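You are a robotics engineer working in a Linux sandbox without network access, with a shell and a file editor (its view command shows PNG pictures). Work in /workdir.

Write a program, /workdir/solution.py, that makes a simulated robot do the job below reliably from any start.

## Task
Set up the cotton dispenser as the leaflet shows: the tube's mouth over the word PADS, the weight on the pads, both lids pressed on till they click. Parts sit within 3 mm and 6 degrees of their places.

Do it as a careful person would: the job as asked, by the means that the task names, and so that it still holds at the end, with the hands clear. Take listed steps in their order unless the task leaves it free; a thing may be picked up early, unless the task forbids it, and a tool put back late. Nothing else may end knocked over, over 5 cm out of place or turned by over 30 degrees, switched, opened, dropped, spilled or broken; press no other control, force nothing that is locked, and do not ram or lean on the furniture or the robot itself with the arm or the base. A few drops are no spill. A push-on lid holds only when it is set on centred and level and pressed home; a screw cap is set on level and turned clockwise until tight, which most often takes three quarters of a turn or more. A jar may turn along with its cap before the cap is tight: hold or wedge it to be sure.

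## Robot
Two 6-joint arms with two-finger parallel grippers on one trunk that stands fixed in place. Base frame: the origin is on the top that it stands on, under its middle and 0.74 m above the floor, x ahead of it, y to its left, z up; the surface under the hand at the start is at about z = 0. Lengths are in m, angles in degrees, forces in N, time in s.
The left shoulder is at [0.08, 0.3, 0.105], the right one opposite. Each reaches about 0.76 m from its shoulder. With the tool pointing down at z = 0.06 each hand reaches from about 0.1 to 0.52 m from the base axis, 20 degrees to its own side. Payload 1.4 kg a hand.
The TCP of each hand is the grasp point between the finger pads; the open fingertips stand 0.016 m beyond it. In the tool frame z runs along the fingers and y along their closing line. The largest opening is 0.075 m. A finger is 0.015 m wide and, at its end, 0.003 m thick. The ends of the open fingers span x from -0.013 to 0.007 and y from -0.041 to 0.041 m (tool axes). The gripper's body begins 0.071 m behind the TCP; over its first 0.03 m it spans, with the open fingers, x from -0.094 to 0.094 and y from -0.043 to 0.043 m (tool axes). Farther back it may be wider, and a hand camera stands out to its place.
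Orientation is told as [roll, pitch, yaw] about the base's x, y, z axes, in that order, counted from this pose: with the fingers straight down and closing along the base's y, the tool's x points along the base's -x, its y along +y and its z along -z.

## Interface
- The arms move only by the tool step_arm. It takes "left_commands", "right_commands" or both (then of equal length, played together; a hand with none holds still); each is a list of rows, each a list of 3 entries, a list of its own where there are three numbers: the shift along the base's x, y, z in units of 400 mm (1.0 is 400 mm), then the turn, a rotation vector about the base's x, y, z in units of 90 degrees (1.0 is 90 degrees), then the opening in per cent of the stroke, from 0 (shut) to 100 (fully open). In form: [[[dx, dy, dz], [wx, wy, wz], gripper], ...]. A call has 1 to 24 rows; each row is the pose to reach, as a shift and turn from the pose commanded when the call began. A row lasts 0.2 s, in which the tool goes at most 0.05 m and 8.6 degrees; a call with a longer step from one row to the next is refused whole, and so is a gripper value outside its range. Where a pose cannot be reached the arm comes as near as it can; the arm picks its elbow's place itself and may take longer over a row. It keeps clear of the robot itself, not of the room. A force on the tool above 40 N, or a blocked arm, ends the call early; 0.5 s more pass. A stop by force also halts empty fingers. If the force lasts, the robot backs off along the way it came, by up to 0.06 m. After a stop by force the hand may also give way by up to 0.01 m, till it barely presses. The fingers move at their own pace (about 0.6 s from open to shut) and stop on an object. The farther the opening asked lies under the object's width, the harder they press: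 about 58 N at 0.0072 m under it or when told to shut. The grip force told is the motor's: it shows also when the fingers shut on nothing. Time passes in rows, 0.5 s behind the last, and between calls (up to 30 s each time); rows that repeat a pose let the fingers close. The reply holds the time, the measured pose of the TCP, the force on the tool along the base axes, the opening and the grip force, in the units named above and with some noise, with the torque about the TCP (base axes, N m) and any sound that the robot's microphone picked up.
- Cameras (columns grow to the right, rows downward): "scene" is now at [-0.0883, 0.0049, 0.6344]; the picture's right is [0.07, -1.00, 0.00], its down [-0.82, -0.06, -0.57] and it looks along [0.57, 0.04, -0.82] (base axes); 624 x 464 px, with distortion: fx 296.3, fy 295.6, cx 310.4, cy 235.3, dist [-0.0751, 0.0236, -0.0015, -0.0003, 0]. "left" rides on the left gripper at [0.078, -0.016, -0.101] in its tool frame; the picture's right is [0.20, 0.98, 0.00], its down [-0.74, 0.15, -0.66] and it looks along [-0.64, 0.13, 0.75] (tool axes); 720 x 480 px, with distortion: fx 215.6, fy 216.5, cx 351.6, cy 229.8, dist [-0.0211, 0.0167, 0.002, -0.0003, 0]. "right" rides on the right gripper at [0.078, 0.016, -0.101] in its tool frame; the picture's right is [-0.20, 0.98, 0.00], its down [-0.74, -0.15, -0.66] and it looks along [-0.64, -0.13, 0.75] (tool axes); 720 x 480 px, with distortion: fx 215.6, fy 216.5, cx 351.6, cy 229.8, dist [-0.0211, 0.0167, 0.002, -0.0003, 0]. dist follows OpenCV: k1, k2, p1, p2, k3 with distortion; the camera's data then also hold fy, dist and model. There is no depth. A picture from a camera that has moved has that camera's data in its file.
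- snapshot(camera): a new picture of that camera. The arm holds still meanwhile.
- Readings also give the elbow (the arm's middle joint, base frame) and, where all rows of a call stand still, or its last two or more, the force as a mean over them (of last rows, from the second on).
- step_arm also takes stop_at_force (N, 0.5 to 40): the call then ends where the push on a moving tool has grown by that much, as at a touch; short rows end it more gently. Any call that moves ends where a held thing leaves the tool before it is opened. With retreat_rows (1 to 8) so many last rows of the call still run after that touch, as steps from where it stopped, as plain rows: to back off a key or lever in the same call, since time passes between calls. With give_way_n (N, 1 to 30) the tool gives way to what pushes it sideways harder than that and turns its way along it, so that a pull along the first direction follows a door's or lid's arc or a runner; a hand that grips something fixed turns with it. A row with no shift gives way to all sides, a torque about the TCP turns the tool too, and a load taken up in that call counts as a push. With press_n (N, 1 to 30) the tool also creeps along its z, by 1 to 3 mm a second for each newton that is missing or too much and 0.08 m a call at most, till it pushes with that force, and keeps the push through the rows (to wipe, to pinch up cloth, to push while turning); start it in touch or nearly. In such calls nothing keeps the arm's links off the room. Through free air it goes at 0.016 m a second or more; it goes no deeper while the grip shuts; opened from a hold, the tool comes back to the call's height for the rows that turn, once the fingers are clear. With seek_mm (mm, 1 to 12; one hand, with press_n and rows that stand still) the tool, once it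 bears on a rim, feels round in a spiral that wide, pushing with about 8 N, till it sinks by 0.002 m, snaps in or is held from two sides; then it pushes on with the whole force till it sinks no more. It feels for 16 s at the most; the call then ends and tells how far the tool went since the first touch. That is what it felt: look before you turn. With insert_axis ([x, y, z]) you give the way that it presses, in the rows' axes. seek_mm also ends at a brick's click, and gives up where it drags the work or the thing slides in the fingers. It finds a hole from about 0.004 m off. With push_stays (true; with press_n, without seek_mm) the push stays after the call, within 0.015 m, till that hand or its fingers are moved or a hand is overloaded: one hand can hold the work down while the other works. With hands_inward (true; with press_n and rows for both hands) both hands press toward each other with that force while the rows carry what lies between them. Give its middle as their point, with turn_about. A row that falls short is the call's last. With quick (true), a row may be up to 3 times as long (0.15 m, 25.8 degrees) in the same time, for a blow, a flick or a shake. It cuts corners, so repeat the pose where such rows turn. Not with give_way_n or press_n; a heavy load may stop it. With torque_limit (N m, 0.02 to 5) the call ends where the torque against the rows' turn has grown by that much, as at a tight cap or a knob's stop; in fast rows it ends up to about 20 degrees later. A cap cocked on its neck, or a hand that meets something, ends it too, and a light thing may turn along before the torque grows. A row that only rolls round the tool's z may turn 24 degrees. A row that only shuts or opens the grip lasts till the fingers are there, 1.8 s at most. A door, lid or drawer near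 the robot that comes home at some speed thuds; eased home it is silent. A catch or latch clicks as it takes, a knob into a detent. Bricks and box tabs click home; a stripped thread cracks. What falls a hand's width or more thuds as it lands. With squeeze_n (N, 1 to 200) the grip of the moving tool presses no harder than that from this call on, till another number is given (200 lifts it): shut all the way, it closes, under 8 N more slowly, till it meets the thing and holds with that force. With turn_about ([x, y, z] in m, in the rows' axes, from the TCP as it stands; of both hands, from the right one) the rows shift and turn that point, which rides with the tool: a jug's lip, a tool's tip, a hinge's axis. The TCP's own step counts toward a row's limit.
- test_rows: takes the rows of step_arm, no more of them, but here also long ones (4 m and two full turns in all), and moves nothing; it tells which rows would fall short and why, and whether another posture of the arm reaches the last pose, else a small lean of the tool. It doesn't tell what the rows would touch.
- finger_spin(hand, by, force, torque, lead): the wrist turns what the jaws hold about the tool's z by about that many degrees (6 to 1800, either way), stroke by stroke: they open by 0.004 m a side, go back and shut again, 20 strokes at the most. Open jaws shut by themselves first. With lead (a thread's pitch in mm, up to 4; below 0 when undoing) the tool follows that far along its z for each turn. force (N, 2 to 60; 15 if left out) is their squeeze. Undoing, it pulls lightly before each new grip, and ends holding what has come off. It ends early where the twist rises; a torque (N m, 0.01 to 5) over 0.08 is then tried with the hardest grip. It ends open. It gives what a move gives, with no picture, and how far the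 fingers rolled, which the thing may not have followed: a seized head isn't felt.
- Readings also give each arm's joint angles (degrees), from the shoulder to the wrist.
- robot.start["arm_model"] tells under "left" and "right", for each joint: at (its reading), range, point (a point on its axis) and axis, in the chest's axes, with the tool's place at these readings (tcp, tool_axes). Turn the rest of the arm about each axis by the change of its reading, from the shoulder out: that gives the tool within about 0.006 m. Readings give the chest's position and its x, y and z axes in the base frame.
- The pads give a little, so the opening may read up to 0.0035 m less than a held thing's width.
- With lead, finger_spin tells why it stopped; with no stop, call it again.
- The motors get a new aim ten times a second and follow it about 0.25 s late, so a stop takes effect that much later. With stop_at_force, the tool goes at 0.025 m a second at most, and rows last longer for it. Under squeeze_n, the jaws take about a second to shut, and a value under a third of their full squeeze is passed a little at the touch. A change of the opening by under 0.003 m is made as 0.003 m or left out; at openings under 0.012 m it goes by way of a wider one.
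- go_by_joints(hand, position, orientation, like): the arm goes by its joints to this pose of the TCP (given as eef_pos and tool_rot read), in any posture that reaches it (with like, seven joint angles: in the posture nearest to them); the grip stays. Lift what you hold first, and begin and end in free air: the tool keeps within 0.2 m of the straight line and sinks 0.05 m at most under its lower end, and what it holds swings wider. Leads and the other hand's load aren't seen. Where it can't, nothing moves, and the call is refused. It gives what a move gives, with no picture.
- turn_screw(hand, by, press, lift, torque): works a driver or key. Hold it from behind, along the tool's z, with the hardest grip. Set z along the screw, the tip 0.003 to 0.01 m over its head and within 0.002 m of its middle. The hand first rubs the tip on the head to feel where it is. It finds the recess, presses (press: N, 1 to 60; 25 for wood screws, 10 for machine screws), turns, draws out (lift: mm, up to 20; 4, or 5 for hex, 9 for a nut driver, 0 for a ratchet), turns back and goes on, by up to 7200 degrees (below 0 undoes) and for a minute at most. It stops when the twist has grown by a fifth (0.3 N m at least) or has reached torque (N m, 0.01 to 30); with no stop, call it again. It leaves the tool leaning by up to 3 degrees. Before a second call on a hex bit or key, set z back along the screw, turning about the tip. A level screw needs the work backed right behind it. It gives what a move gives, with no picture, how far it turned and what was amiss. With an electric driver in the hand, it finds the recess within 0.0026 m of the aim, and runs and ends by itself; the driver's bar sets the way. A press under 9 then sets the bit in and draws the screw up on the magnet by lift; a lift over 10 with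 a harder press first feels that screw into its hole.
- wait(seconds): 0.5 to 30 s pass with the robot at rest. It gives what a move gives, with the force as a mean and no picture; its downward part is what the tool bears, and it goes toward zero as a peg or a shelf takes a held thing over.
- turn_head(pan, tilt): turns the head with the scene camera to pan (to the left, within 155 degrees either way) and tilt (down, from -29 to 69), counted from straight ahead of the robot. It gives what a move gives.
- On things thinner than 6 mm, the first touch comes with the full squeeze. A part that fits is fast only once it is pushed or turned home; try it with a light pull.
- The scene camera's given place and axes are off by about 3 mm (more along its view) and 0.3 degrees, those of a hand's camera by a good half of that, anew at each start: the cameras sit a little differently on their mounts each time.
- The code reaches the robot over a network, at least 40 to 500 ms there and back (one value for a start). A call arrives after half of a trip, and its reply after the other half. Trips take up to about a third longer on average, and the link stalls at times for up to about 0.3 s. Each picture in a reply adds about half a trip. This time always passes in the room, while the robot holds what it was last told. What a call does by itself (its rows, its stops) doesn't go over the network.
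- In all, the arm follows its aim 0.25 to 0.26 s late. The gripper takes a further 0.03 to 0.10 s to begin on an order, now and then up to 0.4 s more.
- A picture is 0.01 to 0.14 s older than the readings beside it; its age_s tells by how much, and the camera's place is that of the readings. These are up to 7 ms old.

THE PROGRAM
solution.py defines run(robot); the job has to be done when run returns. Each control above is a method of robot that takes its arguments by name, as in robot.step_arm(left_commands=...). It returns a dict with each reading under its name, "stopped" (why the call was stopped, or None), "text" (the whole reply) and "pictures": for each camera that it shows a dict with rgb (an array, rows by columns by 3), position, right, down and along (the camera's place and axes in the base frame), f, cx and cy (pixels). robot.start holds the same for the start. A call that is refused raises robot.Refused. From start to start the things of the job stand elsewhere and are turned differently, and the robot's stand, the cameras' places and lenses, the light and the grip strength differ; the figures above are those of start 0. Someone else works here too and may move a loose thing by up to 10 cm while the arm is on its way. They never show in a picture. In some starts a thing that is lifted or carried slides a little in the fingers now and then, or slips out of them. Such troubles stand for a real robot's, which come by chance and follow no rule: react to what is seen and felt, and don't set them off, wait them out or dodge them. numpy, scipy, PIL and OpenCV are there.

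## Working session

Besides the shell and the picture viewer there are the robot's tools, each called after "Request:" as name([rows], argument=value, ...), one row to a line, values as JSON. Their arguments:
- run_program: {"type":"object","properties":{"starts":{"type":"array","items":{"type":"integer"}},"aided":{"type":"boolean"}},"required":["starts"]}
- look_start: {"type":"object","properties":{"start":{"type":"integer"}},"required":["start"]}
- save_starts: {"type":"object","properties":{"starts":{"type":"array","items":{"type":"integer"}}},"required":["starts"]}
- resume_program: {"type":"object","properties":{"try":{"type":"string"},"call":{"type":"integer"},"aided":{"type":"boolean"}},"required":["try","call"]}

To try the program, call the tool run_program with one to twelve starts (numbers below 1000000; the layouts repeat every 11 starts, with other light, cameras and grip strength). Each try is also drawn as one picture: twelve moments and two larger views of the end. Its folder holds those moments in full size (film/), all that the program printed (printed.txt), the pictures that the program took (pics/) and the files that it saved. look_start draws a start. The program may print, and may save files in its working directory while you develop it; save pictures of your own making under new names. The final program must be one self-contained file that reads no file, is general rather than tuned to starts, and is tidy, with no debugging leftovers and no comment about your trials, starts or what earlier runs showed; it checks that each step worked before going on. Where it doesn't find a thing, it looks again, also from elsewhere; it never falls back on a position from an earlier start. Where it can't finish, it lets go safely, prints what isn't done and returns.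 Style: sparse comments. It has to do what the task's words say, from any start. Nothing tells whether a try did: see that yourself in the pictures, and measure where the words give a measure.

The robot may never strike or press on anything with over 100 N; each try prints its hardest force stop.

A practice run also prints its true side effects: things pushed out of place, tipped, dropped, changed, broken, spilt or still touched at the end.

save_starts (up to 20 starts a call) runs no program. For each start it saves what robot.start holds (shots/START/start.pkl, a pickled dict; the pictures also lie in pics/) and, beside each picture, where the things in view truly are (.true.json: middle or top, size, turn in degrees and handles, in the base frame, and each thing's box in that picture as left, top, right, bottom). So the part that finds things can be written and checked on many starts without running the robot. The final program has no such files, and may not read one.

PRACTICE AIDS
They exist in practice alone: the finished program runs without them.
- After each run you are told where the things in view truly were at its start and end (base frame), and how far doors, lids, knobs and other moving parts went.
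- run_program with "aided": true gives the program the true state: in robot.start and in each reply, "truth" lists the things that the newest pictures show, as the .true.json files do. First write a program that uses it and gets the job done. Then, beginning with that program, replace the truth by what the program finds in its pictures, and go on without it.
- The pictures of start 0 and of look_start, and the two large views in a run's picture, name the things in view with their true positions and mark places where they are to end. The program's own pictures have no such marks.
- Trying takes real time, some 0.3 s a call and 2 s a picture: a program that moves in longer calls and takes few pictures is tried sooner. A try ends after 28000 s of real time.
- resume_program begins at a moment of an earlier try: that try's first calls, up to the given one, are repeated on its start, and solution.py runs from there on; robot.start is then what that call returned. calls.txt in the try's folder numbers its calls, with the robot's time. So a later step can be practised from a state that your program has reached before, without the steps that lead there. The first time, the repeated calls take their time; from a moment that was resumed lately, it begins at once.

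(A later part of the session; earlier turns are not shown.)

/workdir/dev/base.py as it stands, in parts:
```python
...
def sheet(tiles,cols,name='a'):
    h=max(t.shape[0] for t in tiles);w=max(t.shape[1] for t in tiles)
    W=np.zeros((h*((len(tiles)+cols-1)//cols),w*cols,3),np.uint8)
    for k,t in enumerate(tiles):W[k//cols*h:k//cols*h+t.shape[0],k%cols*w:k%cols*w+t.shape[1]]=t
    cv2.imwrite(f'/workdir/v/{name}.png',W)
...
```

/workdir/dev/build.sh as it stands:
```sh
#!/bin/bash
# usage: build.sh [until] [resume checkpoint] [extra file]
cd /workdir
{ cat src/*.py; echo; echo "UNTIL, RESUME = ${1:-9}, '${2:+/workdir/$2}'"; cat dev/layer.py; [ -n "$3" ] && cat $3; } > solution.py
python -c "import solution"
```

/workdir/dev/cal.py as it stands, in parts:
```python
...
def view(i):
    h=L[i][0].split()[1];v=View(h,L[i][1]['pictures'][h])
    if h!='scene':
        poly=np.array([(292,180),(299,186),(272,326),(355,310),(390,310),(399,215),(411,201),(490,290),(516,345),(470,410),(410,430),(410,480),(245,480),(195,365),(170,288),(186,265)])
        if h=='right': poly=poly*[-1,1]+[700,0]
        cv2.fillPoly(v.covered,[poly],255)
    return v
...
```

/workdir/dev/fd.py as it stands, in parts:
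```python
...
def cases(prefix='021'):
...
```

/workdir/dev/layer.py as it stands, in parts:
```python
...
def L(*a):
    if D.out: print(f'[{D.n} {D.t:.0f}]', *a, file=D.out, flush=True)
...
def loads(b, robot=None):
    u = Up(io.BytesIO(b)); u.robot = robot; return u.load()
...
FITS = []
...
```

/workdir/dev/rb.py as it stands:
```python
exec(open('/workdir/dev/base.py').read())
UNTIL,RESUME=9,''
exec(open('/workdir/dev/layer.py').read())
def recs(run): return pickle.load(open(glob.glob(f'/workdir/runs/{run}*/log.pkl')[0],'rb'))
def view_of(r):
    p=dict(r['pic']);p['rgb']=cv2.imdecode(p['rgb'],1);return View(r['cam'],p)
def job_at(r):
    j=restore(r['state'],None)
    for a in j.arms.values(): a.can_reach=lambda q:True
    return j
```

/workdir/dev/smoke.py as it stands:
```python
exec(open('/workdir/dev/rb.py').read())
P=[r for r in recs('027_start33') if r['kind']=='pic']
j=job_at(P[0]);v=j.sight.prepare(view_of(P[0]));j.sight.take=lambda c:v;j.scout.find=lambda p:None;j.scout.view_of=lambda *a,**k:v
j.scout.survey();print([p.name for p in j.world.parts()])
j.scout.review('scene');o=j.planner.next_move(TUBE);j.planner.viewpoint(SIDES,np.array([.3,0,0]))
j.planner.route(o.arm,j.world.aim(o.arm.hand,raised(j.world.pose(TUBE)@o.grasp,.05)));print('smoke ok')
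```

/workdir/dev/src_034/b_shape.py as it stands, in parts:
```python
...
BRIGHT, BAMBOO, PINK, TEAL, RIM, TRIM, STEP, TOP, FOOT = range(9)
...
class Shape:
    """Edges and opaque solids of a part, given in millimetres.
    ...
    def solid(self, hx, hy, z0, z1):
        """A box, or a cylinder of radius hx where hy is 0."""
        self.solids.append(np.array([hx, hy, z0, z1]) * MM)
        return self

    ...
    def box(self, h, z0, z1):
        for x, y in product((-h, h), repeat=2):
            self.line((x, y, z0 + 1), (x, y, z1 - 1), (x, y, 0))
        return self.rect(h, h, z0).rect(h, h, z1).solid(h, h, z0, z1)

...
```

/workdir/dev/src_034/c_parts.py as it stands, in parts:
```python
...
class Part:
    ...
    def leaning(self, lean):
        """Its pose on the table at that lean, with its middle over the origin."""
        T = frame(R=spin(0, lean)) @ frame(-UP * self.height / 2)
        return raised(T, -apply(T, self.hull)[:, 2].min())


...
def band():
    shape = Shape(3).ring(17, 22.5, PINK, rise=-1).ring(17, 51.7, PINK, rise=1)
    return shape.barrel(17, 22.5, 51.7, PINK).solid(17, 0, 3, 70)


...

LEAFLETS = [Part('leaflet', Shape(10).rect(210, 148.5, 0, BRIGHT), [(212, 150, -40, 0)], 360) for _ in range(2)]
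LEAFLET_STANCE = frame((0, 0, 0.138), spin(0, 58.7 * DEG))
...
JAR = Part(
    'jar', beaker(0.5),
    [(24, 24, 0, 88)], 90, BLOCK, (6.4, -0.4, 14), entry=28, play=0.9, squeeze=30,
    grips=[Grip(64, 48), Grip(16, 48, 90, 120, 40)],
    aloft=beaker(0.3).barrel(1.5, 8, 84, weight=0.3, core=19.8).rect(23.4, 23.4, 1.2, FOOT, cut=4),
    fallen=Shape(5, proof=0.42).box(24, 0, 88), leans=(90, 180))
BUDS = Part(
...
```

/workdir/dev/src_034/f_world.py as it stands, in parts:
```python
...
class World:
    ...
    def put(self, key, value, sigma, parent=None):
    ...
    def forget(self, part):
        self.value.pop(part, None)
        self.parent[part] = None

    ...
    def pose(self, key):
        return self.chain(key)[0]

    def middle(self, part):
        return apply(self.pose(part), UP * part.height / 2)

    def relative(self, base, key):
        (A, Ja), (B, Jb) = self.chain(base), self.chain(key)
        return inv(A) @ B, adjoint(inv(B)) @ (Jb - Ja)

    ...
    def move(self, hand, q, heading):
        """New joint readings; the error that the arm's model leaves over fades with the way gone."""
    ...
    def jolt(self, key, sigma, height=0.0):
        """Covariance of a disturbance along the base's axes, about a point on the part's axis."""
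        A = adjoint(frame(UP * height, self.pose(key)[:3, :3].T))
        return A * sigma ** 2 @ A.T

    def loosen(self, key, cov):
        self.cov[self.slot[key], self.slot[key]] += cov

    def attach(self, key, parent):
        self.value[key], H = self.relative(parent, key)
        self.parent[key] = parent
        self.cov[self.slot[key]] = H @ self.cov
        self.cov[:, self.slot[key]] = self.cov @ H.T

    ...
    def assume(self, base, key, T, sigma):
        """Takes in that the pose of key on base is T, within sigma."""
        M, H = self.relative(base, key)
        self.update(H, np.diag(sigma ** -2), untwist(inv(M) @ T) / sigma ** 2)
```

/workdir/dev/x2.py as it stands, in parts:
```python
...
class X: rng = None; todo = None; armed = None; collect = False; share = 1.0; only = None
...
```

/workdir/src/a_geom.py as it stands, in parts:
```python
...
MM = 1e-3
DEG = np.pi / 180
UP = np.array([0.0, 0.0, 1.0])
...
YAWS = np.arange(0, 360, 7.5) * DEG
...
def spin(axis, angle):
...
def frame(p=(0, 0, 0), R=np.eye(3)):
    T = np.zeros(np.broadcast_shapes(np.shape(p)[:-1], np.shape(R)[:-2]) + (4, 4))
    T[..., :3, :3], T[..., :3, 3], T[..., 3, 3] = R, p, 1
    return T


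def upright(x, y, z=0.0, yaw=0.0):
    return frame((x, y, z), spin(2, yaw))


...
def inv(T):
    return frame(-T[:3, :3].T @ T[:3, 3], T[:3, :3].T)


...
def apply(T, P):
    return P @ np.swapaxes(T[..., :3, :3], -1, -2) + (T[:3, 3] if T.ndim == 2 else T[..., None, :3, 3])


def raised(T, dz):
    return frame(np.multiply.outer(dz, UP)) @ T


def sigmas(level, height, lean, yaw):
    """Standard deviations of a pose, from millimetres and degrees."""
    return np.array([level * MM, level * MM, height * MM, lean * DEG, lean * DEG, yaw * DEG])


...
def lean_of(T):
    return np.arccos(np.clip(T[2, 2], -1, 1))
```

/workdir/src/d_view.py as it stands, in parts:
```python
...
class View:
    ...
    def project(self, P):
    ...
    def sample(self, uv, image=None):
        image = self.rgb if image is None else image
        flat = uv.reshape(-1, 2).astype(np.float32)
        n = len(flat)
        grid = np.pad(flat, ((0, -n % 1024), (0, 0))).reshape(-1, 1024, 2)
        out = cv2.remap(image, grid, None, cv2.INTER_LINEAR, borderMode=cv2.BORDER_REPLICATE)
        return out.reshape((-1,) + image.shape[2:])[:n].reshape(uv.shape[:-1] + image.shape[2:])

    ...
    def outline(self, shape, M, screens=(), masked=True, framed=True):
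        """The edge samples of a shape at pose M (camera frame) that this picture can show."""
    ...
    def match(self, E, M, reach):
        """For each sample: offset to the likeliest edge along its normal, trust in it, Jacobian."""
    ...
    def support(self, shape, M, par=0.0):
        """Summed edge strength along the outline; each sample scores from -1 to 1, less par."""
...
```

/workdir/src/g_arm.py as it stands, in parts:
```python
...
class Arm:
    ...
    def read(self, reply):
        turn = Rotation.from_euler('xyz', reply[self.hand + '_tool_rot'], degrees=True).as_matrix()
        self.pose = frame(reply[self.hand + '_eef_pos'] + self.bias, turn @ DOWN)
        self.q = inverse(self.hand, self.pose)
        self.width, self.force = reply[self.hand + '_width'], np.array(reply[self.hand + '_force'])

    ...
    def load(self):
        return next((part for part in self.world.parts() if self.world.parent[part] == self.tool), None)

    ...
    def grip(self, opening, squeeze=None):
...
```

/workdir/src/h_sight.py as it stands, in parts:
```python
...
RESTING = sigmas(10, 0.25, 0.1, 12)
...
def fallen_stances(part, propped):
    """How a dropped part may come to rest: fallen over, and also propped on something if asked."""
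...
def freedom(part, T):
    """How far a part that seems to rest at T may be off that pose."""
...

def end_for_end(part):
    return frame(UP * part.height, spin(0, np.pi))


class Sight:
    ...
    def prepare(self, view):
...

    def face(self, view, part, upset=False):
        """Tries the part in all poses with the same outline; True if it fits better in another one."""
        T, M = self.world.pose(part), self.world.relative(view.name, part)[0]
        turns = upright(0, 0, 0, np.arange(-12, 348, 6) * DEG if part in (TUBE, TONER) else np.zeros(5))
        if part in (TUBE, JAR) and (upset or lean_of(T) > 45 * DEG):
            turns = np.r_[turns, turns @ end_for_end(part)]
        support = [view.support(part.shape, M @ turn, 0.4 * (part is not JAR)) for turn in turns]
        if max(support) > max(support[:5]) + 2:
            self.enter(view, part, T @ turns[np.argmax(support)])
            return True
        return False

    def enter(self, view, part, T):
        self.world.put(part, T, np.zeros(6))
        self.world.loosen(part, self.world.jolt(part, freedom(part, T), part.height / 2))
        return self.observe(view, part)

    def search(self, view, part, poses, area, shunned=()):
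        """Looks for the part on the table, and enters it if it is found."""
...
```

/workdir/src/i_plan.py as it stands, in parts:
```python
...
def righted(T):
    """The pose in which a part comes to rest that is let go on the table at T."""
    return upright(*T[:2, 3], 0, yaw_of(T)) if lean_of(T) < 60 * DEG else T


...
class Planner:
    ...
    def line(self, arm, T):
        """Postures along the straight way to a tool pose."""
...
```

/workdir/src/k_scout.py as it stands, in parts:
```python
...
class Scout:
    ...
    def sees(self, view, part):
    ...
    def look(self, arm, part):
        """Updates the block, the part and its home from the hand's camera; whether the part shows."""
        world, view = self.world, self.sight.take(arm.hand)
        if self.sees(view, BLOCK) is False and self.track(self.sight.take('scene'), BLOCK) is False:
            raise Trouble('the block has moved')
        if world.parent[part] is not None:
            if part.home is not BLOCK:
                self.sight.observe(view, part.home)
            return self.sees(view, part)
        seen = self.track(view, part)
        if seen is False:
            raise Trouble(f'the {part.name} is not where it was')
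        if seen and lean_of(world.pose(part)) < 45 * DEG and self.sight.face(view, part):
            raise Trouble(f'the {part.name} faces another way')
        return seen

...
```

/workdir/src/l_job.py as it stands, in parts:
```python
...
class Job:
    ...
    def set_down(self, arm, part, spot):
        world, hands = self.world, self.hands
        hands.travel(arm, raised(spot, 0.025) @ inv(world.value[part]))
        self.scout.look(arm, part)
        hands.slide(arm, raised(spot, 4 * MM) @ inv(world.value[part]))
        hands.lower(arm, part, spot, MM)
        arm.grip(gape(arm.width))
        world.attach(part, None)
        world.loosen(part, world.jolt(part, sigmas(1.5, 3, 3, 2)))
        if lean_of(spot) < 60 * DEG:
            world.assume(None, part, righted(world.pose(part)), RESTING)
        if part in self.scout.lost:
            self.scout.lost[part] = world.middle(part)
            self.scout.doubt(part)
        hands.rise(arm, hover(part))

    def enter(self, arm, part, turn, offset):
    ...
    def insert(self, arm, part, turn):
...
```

View /workdir/v/a.png

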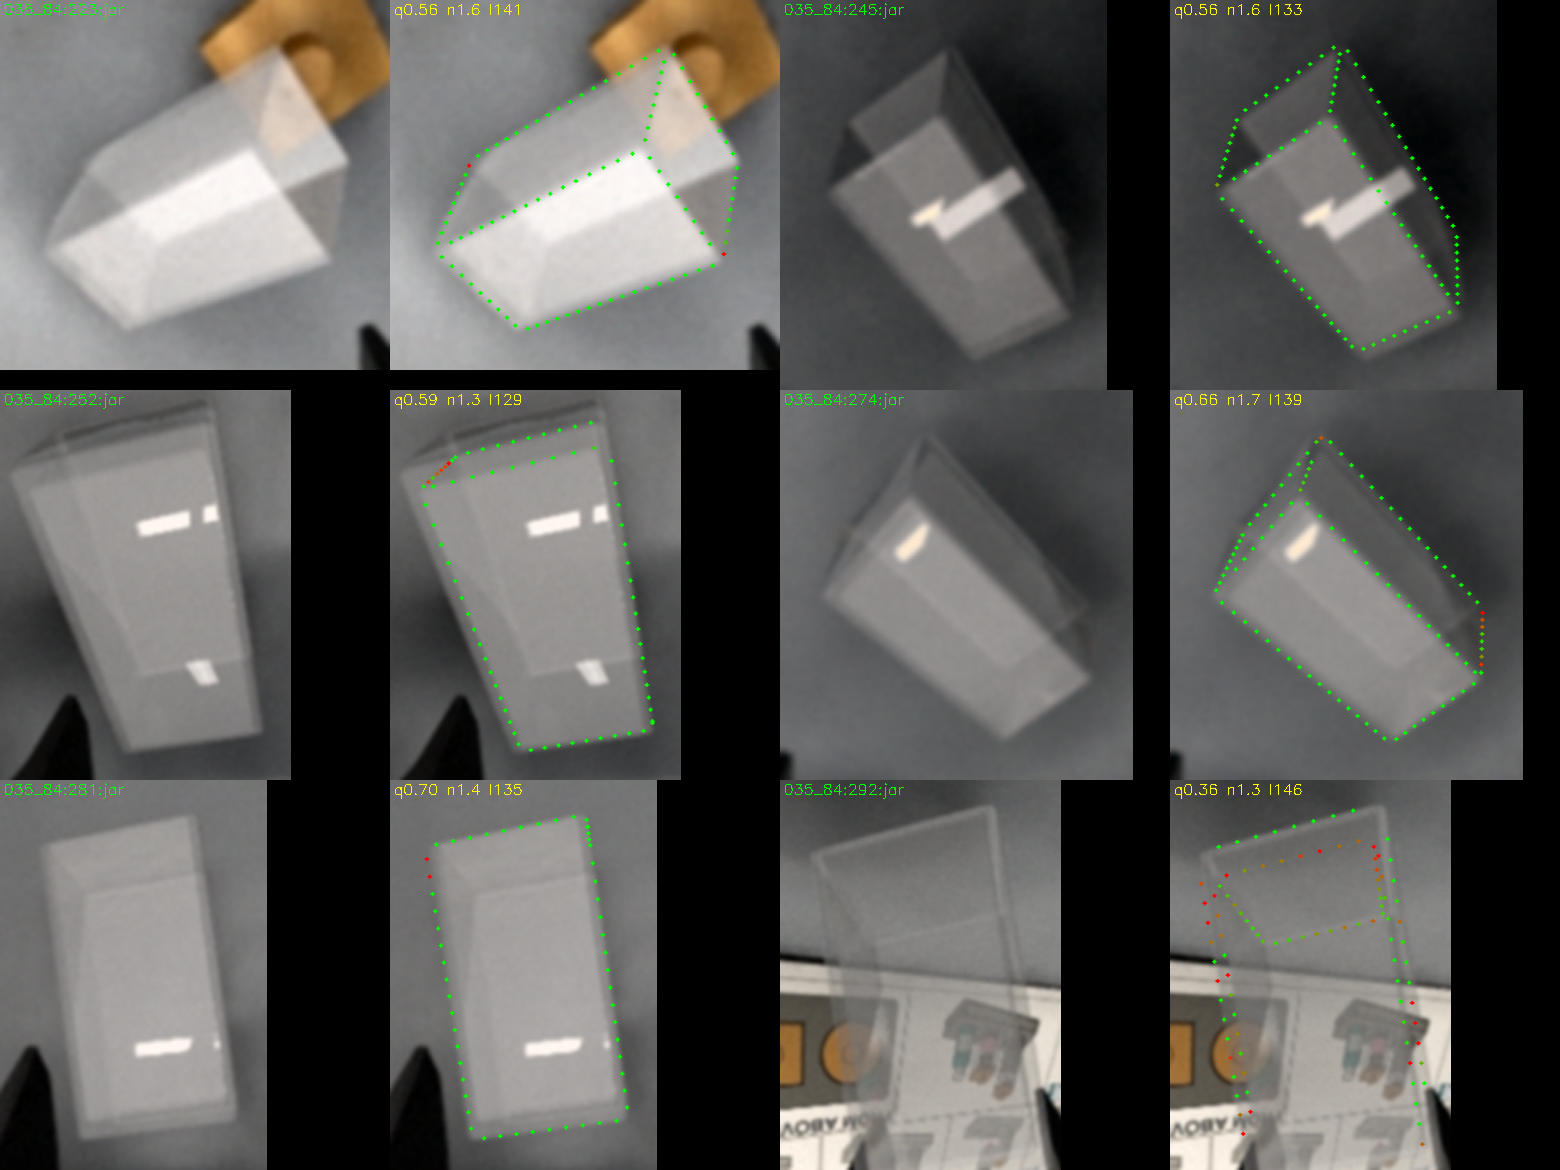

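```bash
cd /workdir && cat > dev/r84b.py <<'E'
exec(open('/workdir/dev/rb.py').read())
R={r['n']:r for r in recs('035_start84') if r['kind']=='pic'}
for half,z0,z1 in ((24,0,88),(23.4,.5,87.5),(23,1,87.5),(22.6,1.5,87)):
  JAR.fallen=Shape(5,proof=.42).box(half,z0,z1);print(half)
  for n,sx in ((245,-1),(252,-1),(254,-1),(274,1),(281,1),(283,1)):
    r=R[n];j=job_at(r);v=j.sight.prepare(view_of(r));t=loads(r['truth'])[JAR]
    T=upright(t['centre'][0]+.003,t['centre'][1]+.002,0,sx*90*DEG)@JAR.leaning(90*DEG);FITS.clear()
    ok=j.sight.enter(v,JAR,T);M=j.world.relative(v.name,JAR)[0]
    print('  ',n,ok,'q%.2f s%.0f'%(FITS[-1].quality,FITS[-1].strain),((j.world.middle(JAR)-t['centre'])/MM).round(1),'axis',j.world.pose(JAR)[0,2].round(),'right end %.1f wrong end %.1f'%(v.support(JAR.shape,M),v.support(JAR.shape,M@end_for_end(JAR))))
E
python dev/r84b.py
```

```text
24
   245 True q0.58 s3 [ 4.  -0.7 -0.9] axis -1.0 right end 15.0 wrong end 15.9
   252 True q0.72 s3 [ 1.2 -1.4 -0.8] axis -1.0 right end 17.1 wrong end 18.9
   254 True q0.57 s4 [ 2.   2.7 -0.3] axis -1.0 right end 6.8 wrong end 13.7
   274 True q0.66 s19 [ 6.6 -2.6 -2.4] axis 1.0 right end 16.1 wrong end 17.0
   281 True q0.79 s1 [ 3.   1.7 -0.3] axis 1.0 right end 14.6 wrong end 17.6
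   283 True q0.64 s2 [ 1.3  1.3 -0.7] axis 1.0 right end 0.7 wrong end 6.0
23.4
   245 True q0.54 s1 [ 2.8  0.6 -0.1] axis -1.0 right end 15.6 wrong end 16.5
   252 True q0.74 s1 [ 1.8 -1.7 -0.1] axis -1.0 right end 17.2 wrong end 20.0
   254 True q0.52 s1 [ 1.7 -0.6  0.6] axis -1.0 right end 11.8 wrong end 16.9
   274 True q0.66 s7 [ 5.2 -0.9 -1.1] axis 1.0 right end 16.5 wrong end 17.5
   281 True q0.82 s2 [2.5 1.1 0.7] axis 1.0 right end 11.9 wrong end 17.6
   283 True q0.56 s3 [ 1.9  2.  -0.9] axis 1.0 right end 12.5 wrong end 14.8
23
   245 True q0.59 s2 [2.3 1.5 0.5] axis -1.0 right end 15.9 wrong end 16.5
   252 True q0.64 s2 [ 2.3 -1.5  0.2] axis -1.0 right end 16.4 wrong end 19.8
   254 True q0.45 s3 [ 2.3 -0.7  1.3] axis -1.0 right end 11.4 wrong end 16.7
   274 True q0.63 s4 [ 4.3  0.1 -0.3] axis 1.0 right end 16.5 wrong end 17.5
   281 True q0.90 s6 [1.8 0.8 1.4] axis 1.0 right end 10.2 wrong end 17.3
   283 True q0.68 s1 [ 1.3  2.  -0.1] axis 1.0 right end 9.8 wrong end 13.5
22.6
   245 True q0.60 s7 [0.9 2.6 1.6] axis -1.0 right end 16.2 wrong end 16.6
   252 True q0.68 s5 [ 3.  -1.9  0.9] axis -1.0 right end 13.8 wrong end 19.0
   254 True q0.69 s1 [-1.8 -1.9 -0.4] axis -1.0 right end 6.9 wrong end 11.9
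   274 True q0.63 s5 [3.2 1.4 0.6] axis 1.0 right end 16.1 wrong end 16.9
   281 True q0.87 s11 [1.7 0.6 1.9] axis 1.0 right end 9.6 wrong end 16.9
   283 True q0.68 s3 [0.8 1.5 1.1] axis 1.0 right end 5.0 wrong end 9.5
```

```bash
cd /workdir && sed -n 45,119p src/b_shape.py; grep -l "moved jar.*tilt \(8\|9\|7\)[0-9]\|LANDED.*square bud jar" runs/*/out.txt; python - <<'E'
exec(open('/workdir/dev/fd.py').read())
for c in cases():
    if c['part'] is JAR: print(c['run'],c['t']['tilt'],c['t']['yaw'],[r['n'] for r in c['pics']])
E
```

```text
    def rect(self, hx, hy, z, kind=STEP, width=0.0, weight=1.0, at=(0, 0), cut=1.0, sign=1):
        c = np.array([*at, z])
        for s in (-1, 1):
            self.line(c + [cut - hx, s * hy, 0], c + [hx - cut, s * hy, 0], (0, s * sign, 0), kind, width, weight)
            self.line(c + [s * hx, cut - hy, 0], c + [s * hx, hy - cut, 0], (s * sign, 0, 0), kind, width, weight)
        return self

    def window(self, r, arc, z0, z1, kind, width=0.0, weight=1.0):
        for s, z in ((1, z0), (-1, z1)):
            x, y = s * r * np.sin(arc * DEG), -r * np.cos(arc * DEG)
            self.line((x, y, z0 + 1), (x, y, z1 - 1), (s * y, -s * x, 0), kind, width, weight)
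            self.ring(r, z, kind, width, weight, arc=arc - 2, rise=s)
        return self

    def barrel(self, r, z0, z1, kind=STEP, weight=1.0, core=0.0):
        """An upright wall at the distance r round a square of half-width core."""
        self.barrels.append((r, z0, z1, kind, weight, np.array(list(product((-core, core), repeat=2)))))
        return self

    def solid(self, hx, hy, z0, z1):
        """A box, or a cylinder of radius hx where hy is 0."""
        self.solids.append(np.array([hx, hy, z0, z1]) * MM)
        return self

    def cylinder(self, r, z0, z1, weight=1.0, foot=1.0):
        if foot:
            self.ring(r, z0, weight=weight * foot)
        return self.ring(r, z1, TOP, weight=weight).barrel(r, z0, z1, weight=weight).solid(r, 0, z0, z1)

    def drum(self, r, z0, z1):
        return self.ring(r, z0).ring(r, z1).barrel(r, z0, z1).solid(r, 0, z0, z1)

    def box(self, h, z0, z1):
        for x, y in product((-h, h), repeat=2):
            self.line((x, y, z0 + 1), (x, y, z1 - 1), (x, y, 0))
        return self.rect(h, h, z0).rect(h, h, z1).solid(h, h, z0, z1)

    def on_table(self):
        """The same shape where it is sure to be brighter than its own shadow."""
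        shape = copy(self)
        shape.skin = BRIGHT if self.skin == STEP else self.skin
        return shape

    def edges(self, eye):
        """All edge samples, with the outlines of the upright walls as seen from eye."""
        rows = [self.rows]
        for r, z0, z1, kind, weight, corners in self.barrels:
            x, y = (eye[:2] / MM - corners).T
            for s in (-1, 1) if np.hypot(x, y).min() > 1.5 * r else ():
                a = np.arctan2(y, x) + s * np.arccos(r / np.hypot(x, y))
                k = np.argmin(s * wrap(a - np.arctan2(eye[1], eye[0])))
                out = np.array([np.cos(a[k]), np.sin(a[k])])
                end = corners[k] + r * out
                rows.append(self._line((*end, z0), (*end, z1), (*out, 0), kind, 0, weight))
        return np.vstack(rows)

    def hides(self, eye, P, shrink=0.0, reach=1.0):
        """Which rays from eye through the points P meet a solid before reach."""
        d = P - eye
        d = np.where(np.abs(d) < 1e-9, 1e-9, d)
        hit = np.zeros(len(P), bool)
        for hx, hy, z0, z1 in self.solids:
            spans = [(np.array([[z0 + shrink], [z1 - shrink]]) - eye[2]) / d[:, 2]]
            if hy:
                spans += [(np.array([[shrink - h], [h - shrink]]) - eye[i]) / d[:, i] for i, h in enumerate((hx, hy))]
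            else:
                a, b = (d[:, :2] ** 2).sum(1), d[:, :2] @ eye[:2]
                root = np.sqrt(np.maximum(b * b - a * (eye[:2] @ eye[:2] - (hx - shrink) ** 2), 0))
                spans.append(np.array([-b - root, -b + root]) / a)
            spans = np.array(spans)
            hit |= np.maximum(spans.min(1).max(0), 0) < np.minimum(spans.max(1).min(0), reach)
        return hit


runs/021_start23/out.txt
runs/021_start24/out.txt
runs/021_start25/out.txt
23 90 -6.0 [196, 199, 204]
24 90 -12.0 [198, 201, 206]
25 90 74.0 [177, 180, 186]
```

```bash
cd /workdir && cat > dev/k1.py <<'E'
exec(open('/workdir/dev/fd.py').read())
JAR.fallen=Shape(5,proof=.42).box(23.3,.7,87.5)
S=[]
for c in cases():
    if c['part'] is not JAR: continue
    j=job_at(c['pics'][0]);j.world.forget(JAR)
    for k in list(j.world.value):
        if isinstance(k,str) and k.startswith('stub'): j.world.value.pop(k)
    for i,r in enumerate(c['pics']):
        o=job_at(r);cen=c['t']['centre']
        for h,a in j.arms.items():
            a.q,a.width,a.heading,a.pose=o.arms[h].q,o.arms[h].width,o.arms[h].heading,o.arms[h].pose;j.world.move(h,a.q,a.heading)
        v=j.sight.prepare(view_of(r))
        if JAR not in j.world.value: j.sight.search(v,JAR,fallen_stances(JAR,False),np.array(cen[:2])+[[-.03],[.03]])
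        else: j.scout.sees(v,JAR)
        if i and JAR in j.world.value: S.append((c['run']+':%d'%r['n'],v,j.world.relative(v.name,JAR)[0],j.world.pose(JAR)))
R={r['n']:r for r in recs('035_start84') if r['kind']=='pic'}
for n,sx in ((223,0),(229,0),(245,-1),(252,-1),(254,-1),(274,1),(281,1),(283,1)):
    r=R[n];j=job_at(r);v=j.sight.prepare(view_of(r));t=loads(r['truth'])[JAR]
    if sx: j.sight.enter(v,JAR,upright(t['centre'][0]+.003,t['centre'][1]+.002,0,sx*90*DEG)@JAR.leaning(90*DEG))
    else: j.scout.sees(v,JAR)
    S.append(('84:%d'%n,v,j.world.relative(v.name,JAR)[0],j.world.pose(JAR)))
pickle.dump(S,open('dev/k1.pkl','wb'))
tiles=[]
for nm,v,M,T in S:
    # top face unwrapped: believed foot at left
    z,x=np.meshgrid(np.arange(-8,96,.3),np.arange(-30,30,.4));P=np.stack([x,0*x+22,z],-1)*MM
    c=v.sample(v.project(apply(M,P)))[...,::-1];lo,hi=np.percentile(c,[8,92]);im=np.clip((c-lo)/(hi-lo)*200+20,0,255).astype(np.uint8).copy()
    for zz in (0,6,82,88): cv2.line(im,(int((zz+8)/.3),0),(int((zz+8)/.3),10),(0,0,255))
    cv2.putText(im,nm,(60,14),0,.5,(0,255,0));tiles.append(im)
sheet(tiles,3)
E
python dev/k1.py
```

```text
(no output)
```

View /workdir/v/a.png

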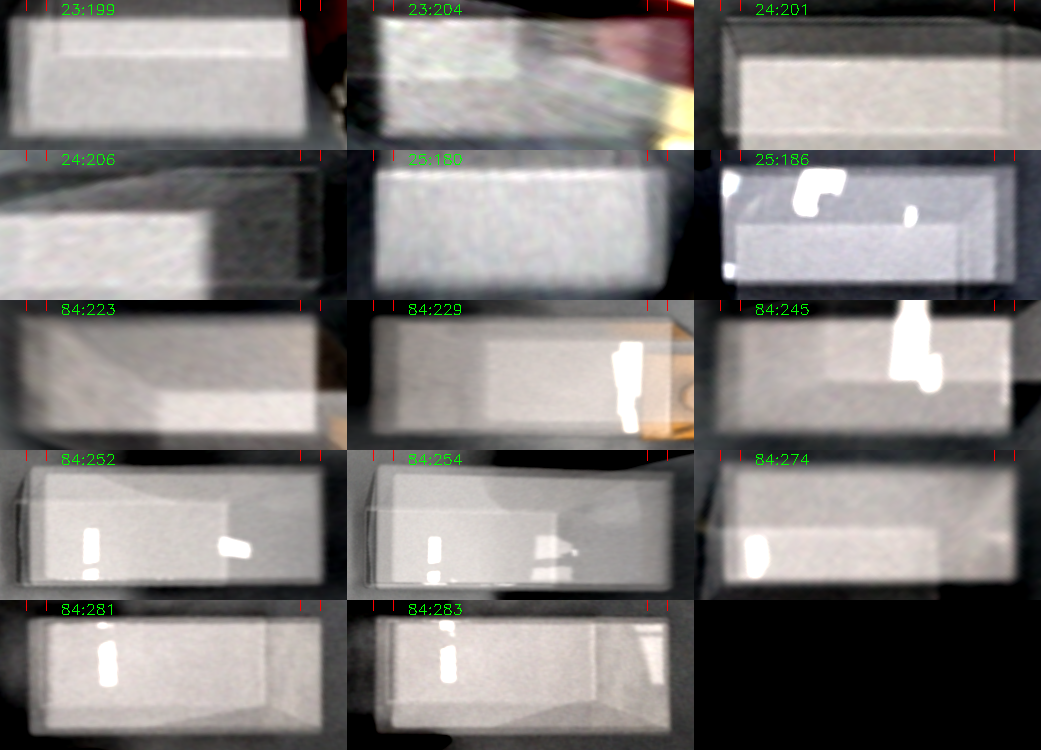

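```bash
cd /workdir && cat > dev/k2.py <<'E'
exec(open('/workdir/dev/fd.py').read())
S=pickle.load(open('dev/k1.pkl','rb'))
def floor(h,z):
    s=Shape(3)
    for a,b in zip([(-h,-h),(h,-h),(h,h),(-h,h)],[(h,-h),(h,h),(-h,h),(-h,-h)]): s.line((*a,z),(*b,z),(0,0,-1),BRIGHT)
    return s
def top(h,z): return Shape(3).line((-18,h,z),(18,h,z),(0,0,-1),BRIGHT)
for nm,v,M,T in S:
    if nm[:2]=='25': M=M@end_for_end(JAR)@upright(0,0,0,np.pi)
    F=M@end_for_end(JAR)@upright(0,0,0,np.pi)
    def tr(sh,M,r):
        E=v.outline(sh,M)
        return v.match(E,M,r)[1].sum() if len(E) else 0
    print(nm,'far %.2f'%np.linalg.norm(M[:3,3]),'old %5.1f |'%(v.support(JAR.shape,M)-v.support(JAR.shape,F)),*['%5.1f'%(v.support(sh,M)-v.support(sh,F)) for sh in (floor(21,6),floor(21,6.7),top(21,6),top(21,6.7))],'|',*['%5.1f'%(tr(sh,M,r)-tr(sh,F,r)) for sh in (floor(21,6.3),top(21,6.3)) for r in (1,1.5,2)])
E
python dev/k2.py
```

```text
23:199 far 0.28 old  -4.1 | -29.0 -23.7 -12.1 -10.5 |  -0.4 -12.9 -27.1   0.1  -7.9 -11.8
23:204 far 0.27 old  -2.1 |  16.5  15.6   2.0   0.7 |   2.1  10.6  15.5  -6.8  -5.8  -0.9
24:201 far 0.25 old   1.1 | -10.4  -7.4   2.8   6.3 | -10.6 -16.4 -15.0   6.3  -0.2   0.3
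24:206 far 0.31 old   6.2 | -23.9 -20.2 -10.9 -10.4 | -11.9 -11.1 -12.8 -10.7 -10.7 -10.2
25:180 far 0.30 old  -0.3 |  26.0  28.0   6.0   7.1 |  30.0  31.9  29.0  10.7   9.0   9.0
25:186 far 0.22 old   2.3 |  24.9  22.0   9.8   8.3 |  24.7  23.1  23.2  10.9  10.5   9.9
84:223 far 0.28 old   1.3 |   7.2   3.1  10.1  10.0 |  10.8  11.7  18.6  11.1  11.0  10.9
84:229 far 0.19 old   1.6 |  -1.1  -1.4  11.1  10.0 |  18.8  13.0  11.4  11.8  11.8  11.7
84:245 far 0.29 old  -0.8 |  17.2  13.8  12.1   9.8 |  16.9  21.1  21.4  11.1  11.1  11.0
84:252 far 0.15 old  -3.2 |  21.4  18.7   6.1   4.4 |   8.4  15.9  17.2  -1.0   8.3  10.2
84:254 far 0.11 old  -7.7 |  12.7  12.4   2.9  -0.1 |  -3.3  -0.4   1.3  -5.8  -3.0  -1.0
84:274 far 0.26 old  -1.0 |  17.8  16.6   8.7   7.2 |  11.1  24.1  20.0   1.6   7.1   7.1
84:281 far 0.17 old  -6.1 |  17.8  16.5   7.1   7.9 |   0.2   1.7  13.4   9.8   9.7   9.7
84:283 far 0.14 old  -2.6 |  19.7  10.6  13.7  11.1 |   2.3   2.0   3.0  10.7  10.7  11.4
```

```bash
cd /workdir && cat > dev/k2.py <<'E'
exec(open('/workdir/dev/fd.py').read())
S=pickle.load(open('dev/k1.pkl','rb'))
def marks(levels,sides=range(4),solid=False):
    s=Shape(3)
    for h,z,o in levels:
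        for k in sides:
            R=spin(2,k*np.pi/2);s.line(R@(-18,h,z),R@(18,h,z),(0,0,o),BRIGHT)
    return s.solid(20,20,7,87) if solid else s
L3=[(23,.7,-1),(21,6.3,-1),(23,87.5,1)]
V=[marks(L3),marks(L3,[0]),marks(L3,[0,2]),marks(L3,solid=True)]
for nm,v,M,T in S:
    if nm[:2]=='25': M=M@end_for_end(JAR)@upright(0,0,0,np.pi)
    F=M@end_for_end(JAR)@upright(0,0,0,np.pi)
    def best(sh,M): return max(v.support(sh,M@frame(UP*s*MM)) for s in np.arange(-6,6.1,.75))
    print(nm,'far %.2f'%np.linalg.norm(M[:3,3]),*['%5.1f'%(best(sh,M)-best(sh,F)) for sh in V])
E
python dev/k2.py
```

```text
23:199 far 0.28   2.7   3.7  -5.0   3.9
23:204 far 0.27  15.5  -1.7   8.1  12.0
24:201 far 0.25 -15.4  -1.3  -9.1  -4.6
24:206 far 0.31 -20.4  -0.5 -11.7 -12.9
25:180 far 0.30   4.3   5.5   6.0  -7.7
25:186 far 0.22   9.0   8.3   4.8   8.1
84:223 far 0.28   4.3   7.8  13.0   7.5
84:229 far 0.19  -6.7  10.3  12.0 -11.5
84:245 far 0.29  15.6  10.2  19.4  12.6
84:252 far 0.15   9.6   5.8   6.9   3.5
84:254 far 0.11   9.0   2.3   5.5   0.8
84:274 far 0.26  14.3   8.0  15.7  10.8
84:281 far 0.17  14.7   7.3  14.0  12.8
84:283 far 0.14   3.8  11.8   7.8  -0.7
```

```bash
cd /workdir && grep -n "def raised" -A3 src/a_geom.py && python - <<'E'
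import sys; sys.path.insert(0,'dev'); from ed import sub
sub('c_','''LEAFLETS = [''','''def flank():
    """The upper side of the lying jar, on which its thick floor shows as a darker band."""
    shape = Shape(3)
    for y, z, out in ((23, 0.7, -1), (21, 6.3, -1), (23, 87.5, 1)):
        shape.line((-18, y, z), (18, y, z), (0, 0, out), BRIGHT)
    return shape


JAR_FLANK = flank()
LEAFLETS = [''','.box(24, 0, 88)','.box(23.3, 0.7, 87.5)')
sub('h_','''    def face(self, view, part, upset=False):
''','''    def likeness(self, view, part, T):
        M = inv(self.world.pose(view.name)) @ T
        if is_lying_jar(part, T):
            top = max(upright(0, 0, 0, YAWS[::12]), key=lambda turn: (T @ turn)[2, 1])
            return max(view.support(JAR_FLANK, M @ raised(top, z * MM)) for z in np.linspace(-6, 6, 17))
        return view.support(part.shape, M, 0.4 * (part is not JAR))

    def face(self, view, part, upset=False):
''','''        T, M = self.world.pose(part), self.world.relative(view.name, part)[0]
''','''        T = self.world.pose(part)
''','''[view.support(part.shape, M @ turn, 0.4 * (part is not JAR)) for turn in turns]''','''[self.likeness(view, part, T @ turn) for turn in turns]''',
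'''    def enter(self, view, part, T):
        self.world.put(part, T, np.zeros(6))
        self.world.loosen(part, self.world.jolt(part, freedom(part, T), part.height / 2))
''','''    def suppose(self, part, T):
        self.world.put(part, T, np.zeros(6))
        self.world.loosen(part, self.world.jolt(part, freedom(part, T), part.height / 2))

    def enter(self, view, part, T):
        self.suppose(part, T)
''','''def end_for_end(part):''','''def is_lying_jar(part, T):
    return part is JAR and abs(T[2, 2]) < 0.7


def end_for_end(part):''')
sub('k_','''        if seen and lean_of(world.pose(part)) < 45 * DEG and self.sight.face(view, part):
''','''        T = world.pose(part)
        if seen and (lean_of(T) < 45 * DEG or is_lying_jar(part, T)) and self.sight.face(view, part):
''')
sub('l_','''        world.attach(part, None)
        world.loosen(part, world.jolt(part, sigmas(1.5, 3, 3, 2)))
        if lean_of(spot) < 60 * DEG:
            world.assume(None, part, righted(world.pose(part)), RESTING)
''','''        if lean_of(spot) < 60 * DEG:
            world.attach(part, None)
            world.loosen(part, world.jolt(part, sigmas(1.5, 3, 3, 2)))
            world.assume(None, part, righted(world.pose(part)), RESTING)
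        else:
            self.sight.suppose(part, spot)
''')
E
awk 'length>125' src/*.py; python dev/smoke.py; n=$(grep -m1 "== pick weight" runs/035_start84/out.txt | sed 's/\[\([0-9]*\).*/\1/'); awk -v a=$n '{n=substr($1,2)+0} n>=a && n<=a+32' runs/035_start84/out.txt | grep -v "obs" | cut -c1-190
```

```text
90:def raised(T, dz):
91-    return frame(np.multiply.outer(dz, UP)) @ T
92-
93-
['leaflet', 'leaflet', 'block', 'toner', 'bud sheaf', 'round lid', 'square lid', 'pad stack', 'tube', 'weight']
smoke ok
[91 198] == pick weight real 437s
[92 202]    grip (0.037000000000000005,) width 36.9 0.1
[94 206]    follow left to [ 49. -37.  51. -23.   4.  28.] miss [ 0.1  -0.09 -0.45  0.22 -0.92 -0.72] mm [ 2.1 -0.7  2.2] F [-1.8  0.4 -1. ]
[96 209]    follow left to [ 49. -35.  58. -31.   5.  28.] miss [ 0.56  0.04  0.01 -0.32 -0.12 -0.52] mm [-0.1  1.6 -0.1] F [-1.  -0.7 -0.3]
[98 212]    stroke [-1  0  1 -1  1  1] by [-0.35  0.    0.79 -0.96 -0.27  0.39] miss [ 0.17  0.02  0.1  -0.28 -0.1   0.06]
[99 213] !! step_arm ["left hand out of reach, approached as far as the arm can: row 3 (row 3: the arm would meet the robot's body; short by 0.006 m and 1.0 degrees)"]
[101 215] !! step_arm ["left hand out of reach, approached as far as the arm can: row 3 (row 3: the arm would meet the robot's body; short by 0.005 m and 1.0 degrees)"]
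[103 218] !! step_arm ["left hand out of reach, approached as far as the arm can: row 3 (row 3: the arm would meet the robot's body; short by 0.005 m and 1.0 degrees)"]
[104 219] TROUBLE pick the left arm does not get close enough
[104 219] TROUBLE step the left arm does not get close enough
[104 219] == recover None real 454s
[106 223]    follow left to [ 50. -36.  47. -20.   5.  28.] miss [-0.17  0.01 -0.14 -0.07  0.05  0.25] mm [0.9 0.5 0.6] F [-0.4 -0.4 -1.1]
[109 230]    follow left to [  2. -38.  -9. -50.  -2.   0.] miss [ 1.84 -0.27 -0.59  0.46 -2.42  0.39] mm [-4.2 -0.1  2.8] F [ 0.4 -0.7 -0.8]
[109 230] == step weight real 463s
[110 230] == pick weight real 465s
[110 230]    grip (0.037000000000000005,) width 36.9 0.1
[112 236]    follow left to [ 48. -36.  52. -23.   6.  29.] miss [-0.04  0.05  0.11  0.13  0.26  0.15] mm [-1.1 -0.4 -0.6] F [0.8 2.1 0. ]
[114 239]    follow left to [ 49. -35.  58. -31.   6.  29.] miss [ 0.38  0.03 -0.06 -0.15 -0.15 -0.41] mm [0.1 1.  0.2] F [0.5 2.1 0.9]
[116 242]    stroke [ 1  0  1 -1  0  1] by [-0.17  0.    0.86 -1.22  0.    0.22] miss [ 0.47  0.05  0.02  0.01 -0.13 -0.34]
[116 242]   trim [ 2.85  2.46 -5.77  2.57 -2.11  0.08] -> [ 0.72 -0.28 -1.89  0.68 -0.3  -0.08]
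[116 242]   lower rest [ 0.25  1.38  1.89  0.17 -0.44  0.08]
[118 244]    grip (0, 40) width 12.9 34.7
[119 247]    follow left to [ 48. -36.  51. -23.   6.  29.] miss [-0.35  0.25  0.55 -0.2   0.04  0.19] mm [-0.6 -1.7 -2.8] F [-0.8  0.7 -1.6]
[119 247] == insert weight real 482s
[122 254]    follow left to [  8. -10.  11.  -9.   1.   2.] miss [-0.41  0.13  0.35 -0.14  0.59  0.47] mm [-0.3 -0.2 -1.9] F [-1.  -0.4 -1.9]
```

```bash
cd /workdir && python - <<'E'
import sys; sys.path.insert(0,'dev'); from ed import sub
sub('j_','''        """Takes the tool the last millimetres; beside the robot's own body, nearly there will do."""
        for _ in range(3):
            with suppress(Shortfall):
''','''        """Takes the tool the last millimetres. Beside the robot's own body the jaws narrow, and nearly there will do."""
        for narrower in (0, 10 * MM, 0):
            with suppress(Shortfall):
                arm.grip(max(arm.opening - narrower, 0))
''')
E
awk 'length>125' src/*.py; { cat dev/x2.py; echo "X.share = 0.3; D.most = 14; D.cap = 3600"; cat <<'E'
_xi = x_init
def x_init(job):
    new = X.rng is None; _xi(job)
    if new and JAR not in X.todo and X.rng.random() < 0.5: X.todo.append(JAR); L('also jar')
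E
} > /tmp/xd.py; dev/build.sh 9 "" /tmp/xd.py; python dev/smoke.py; cp -r src dev/src_036
```

```text
['leaflet', 'leaflet', 'block', 'toner', 'bud sheaf', 'round lid', 'square lid', 'pad stack', 'tube', 'weight']
smoke ok
```

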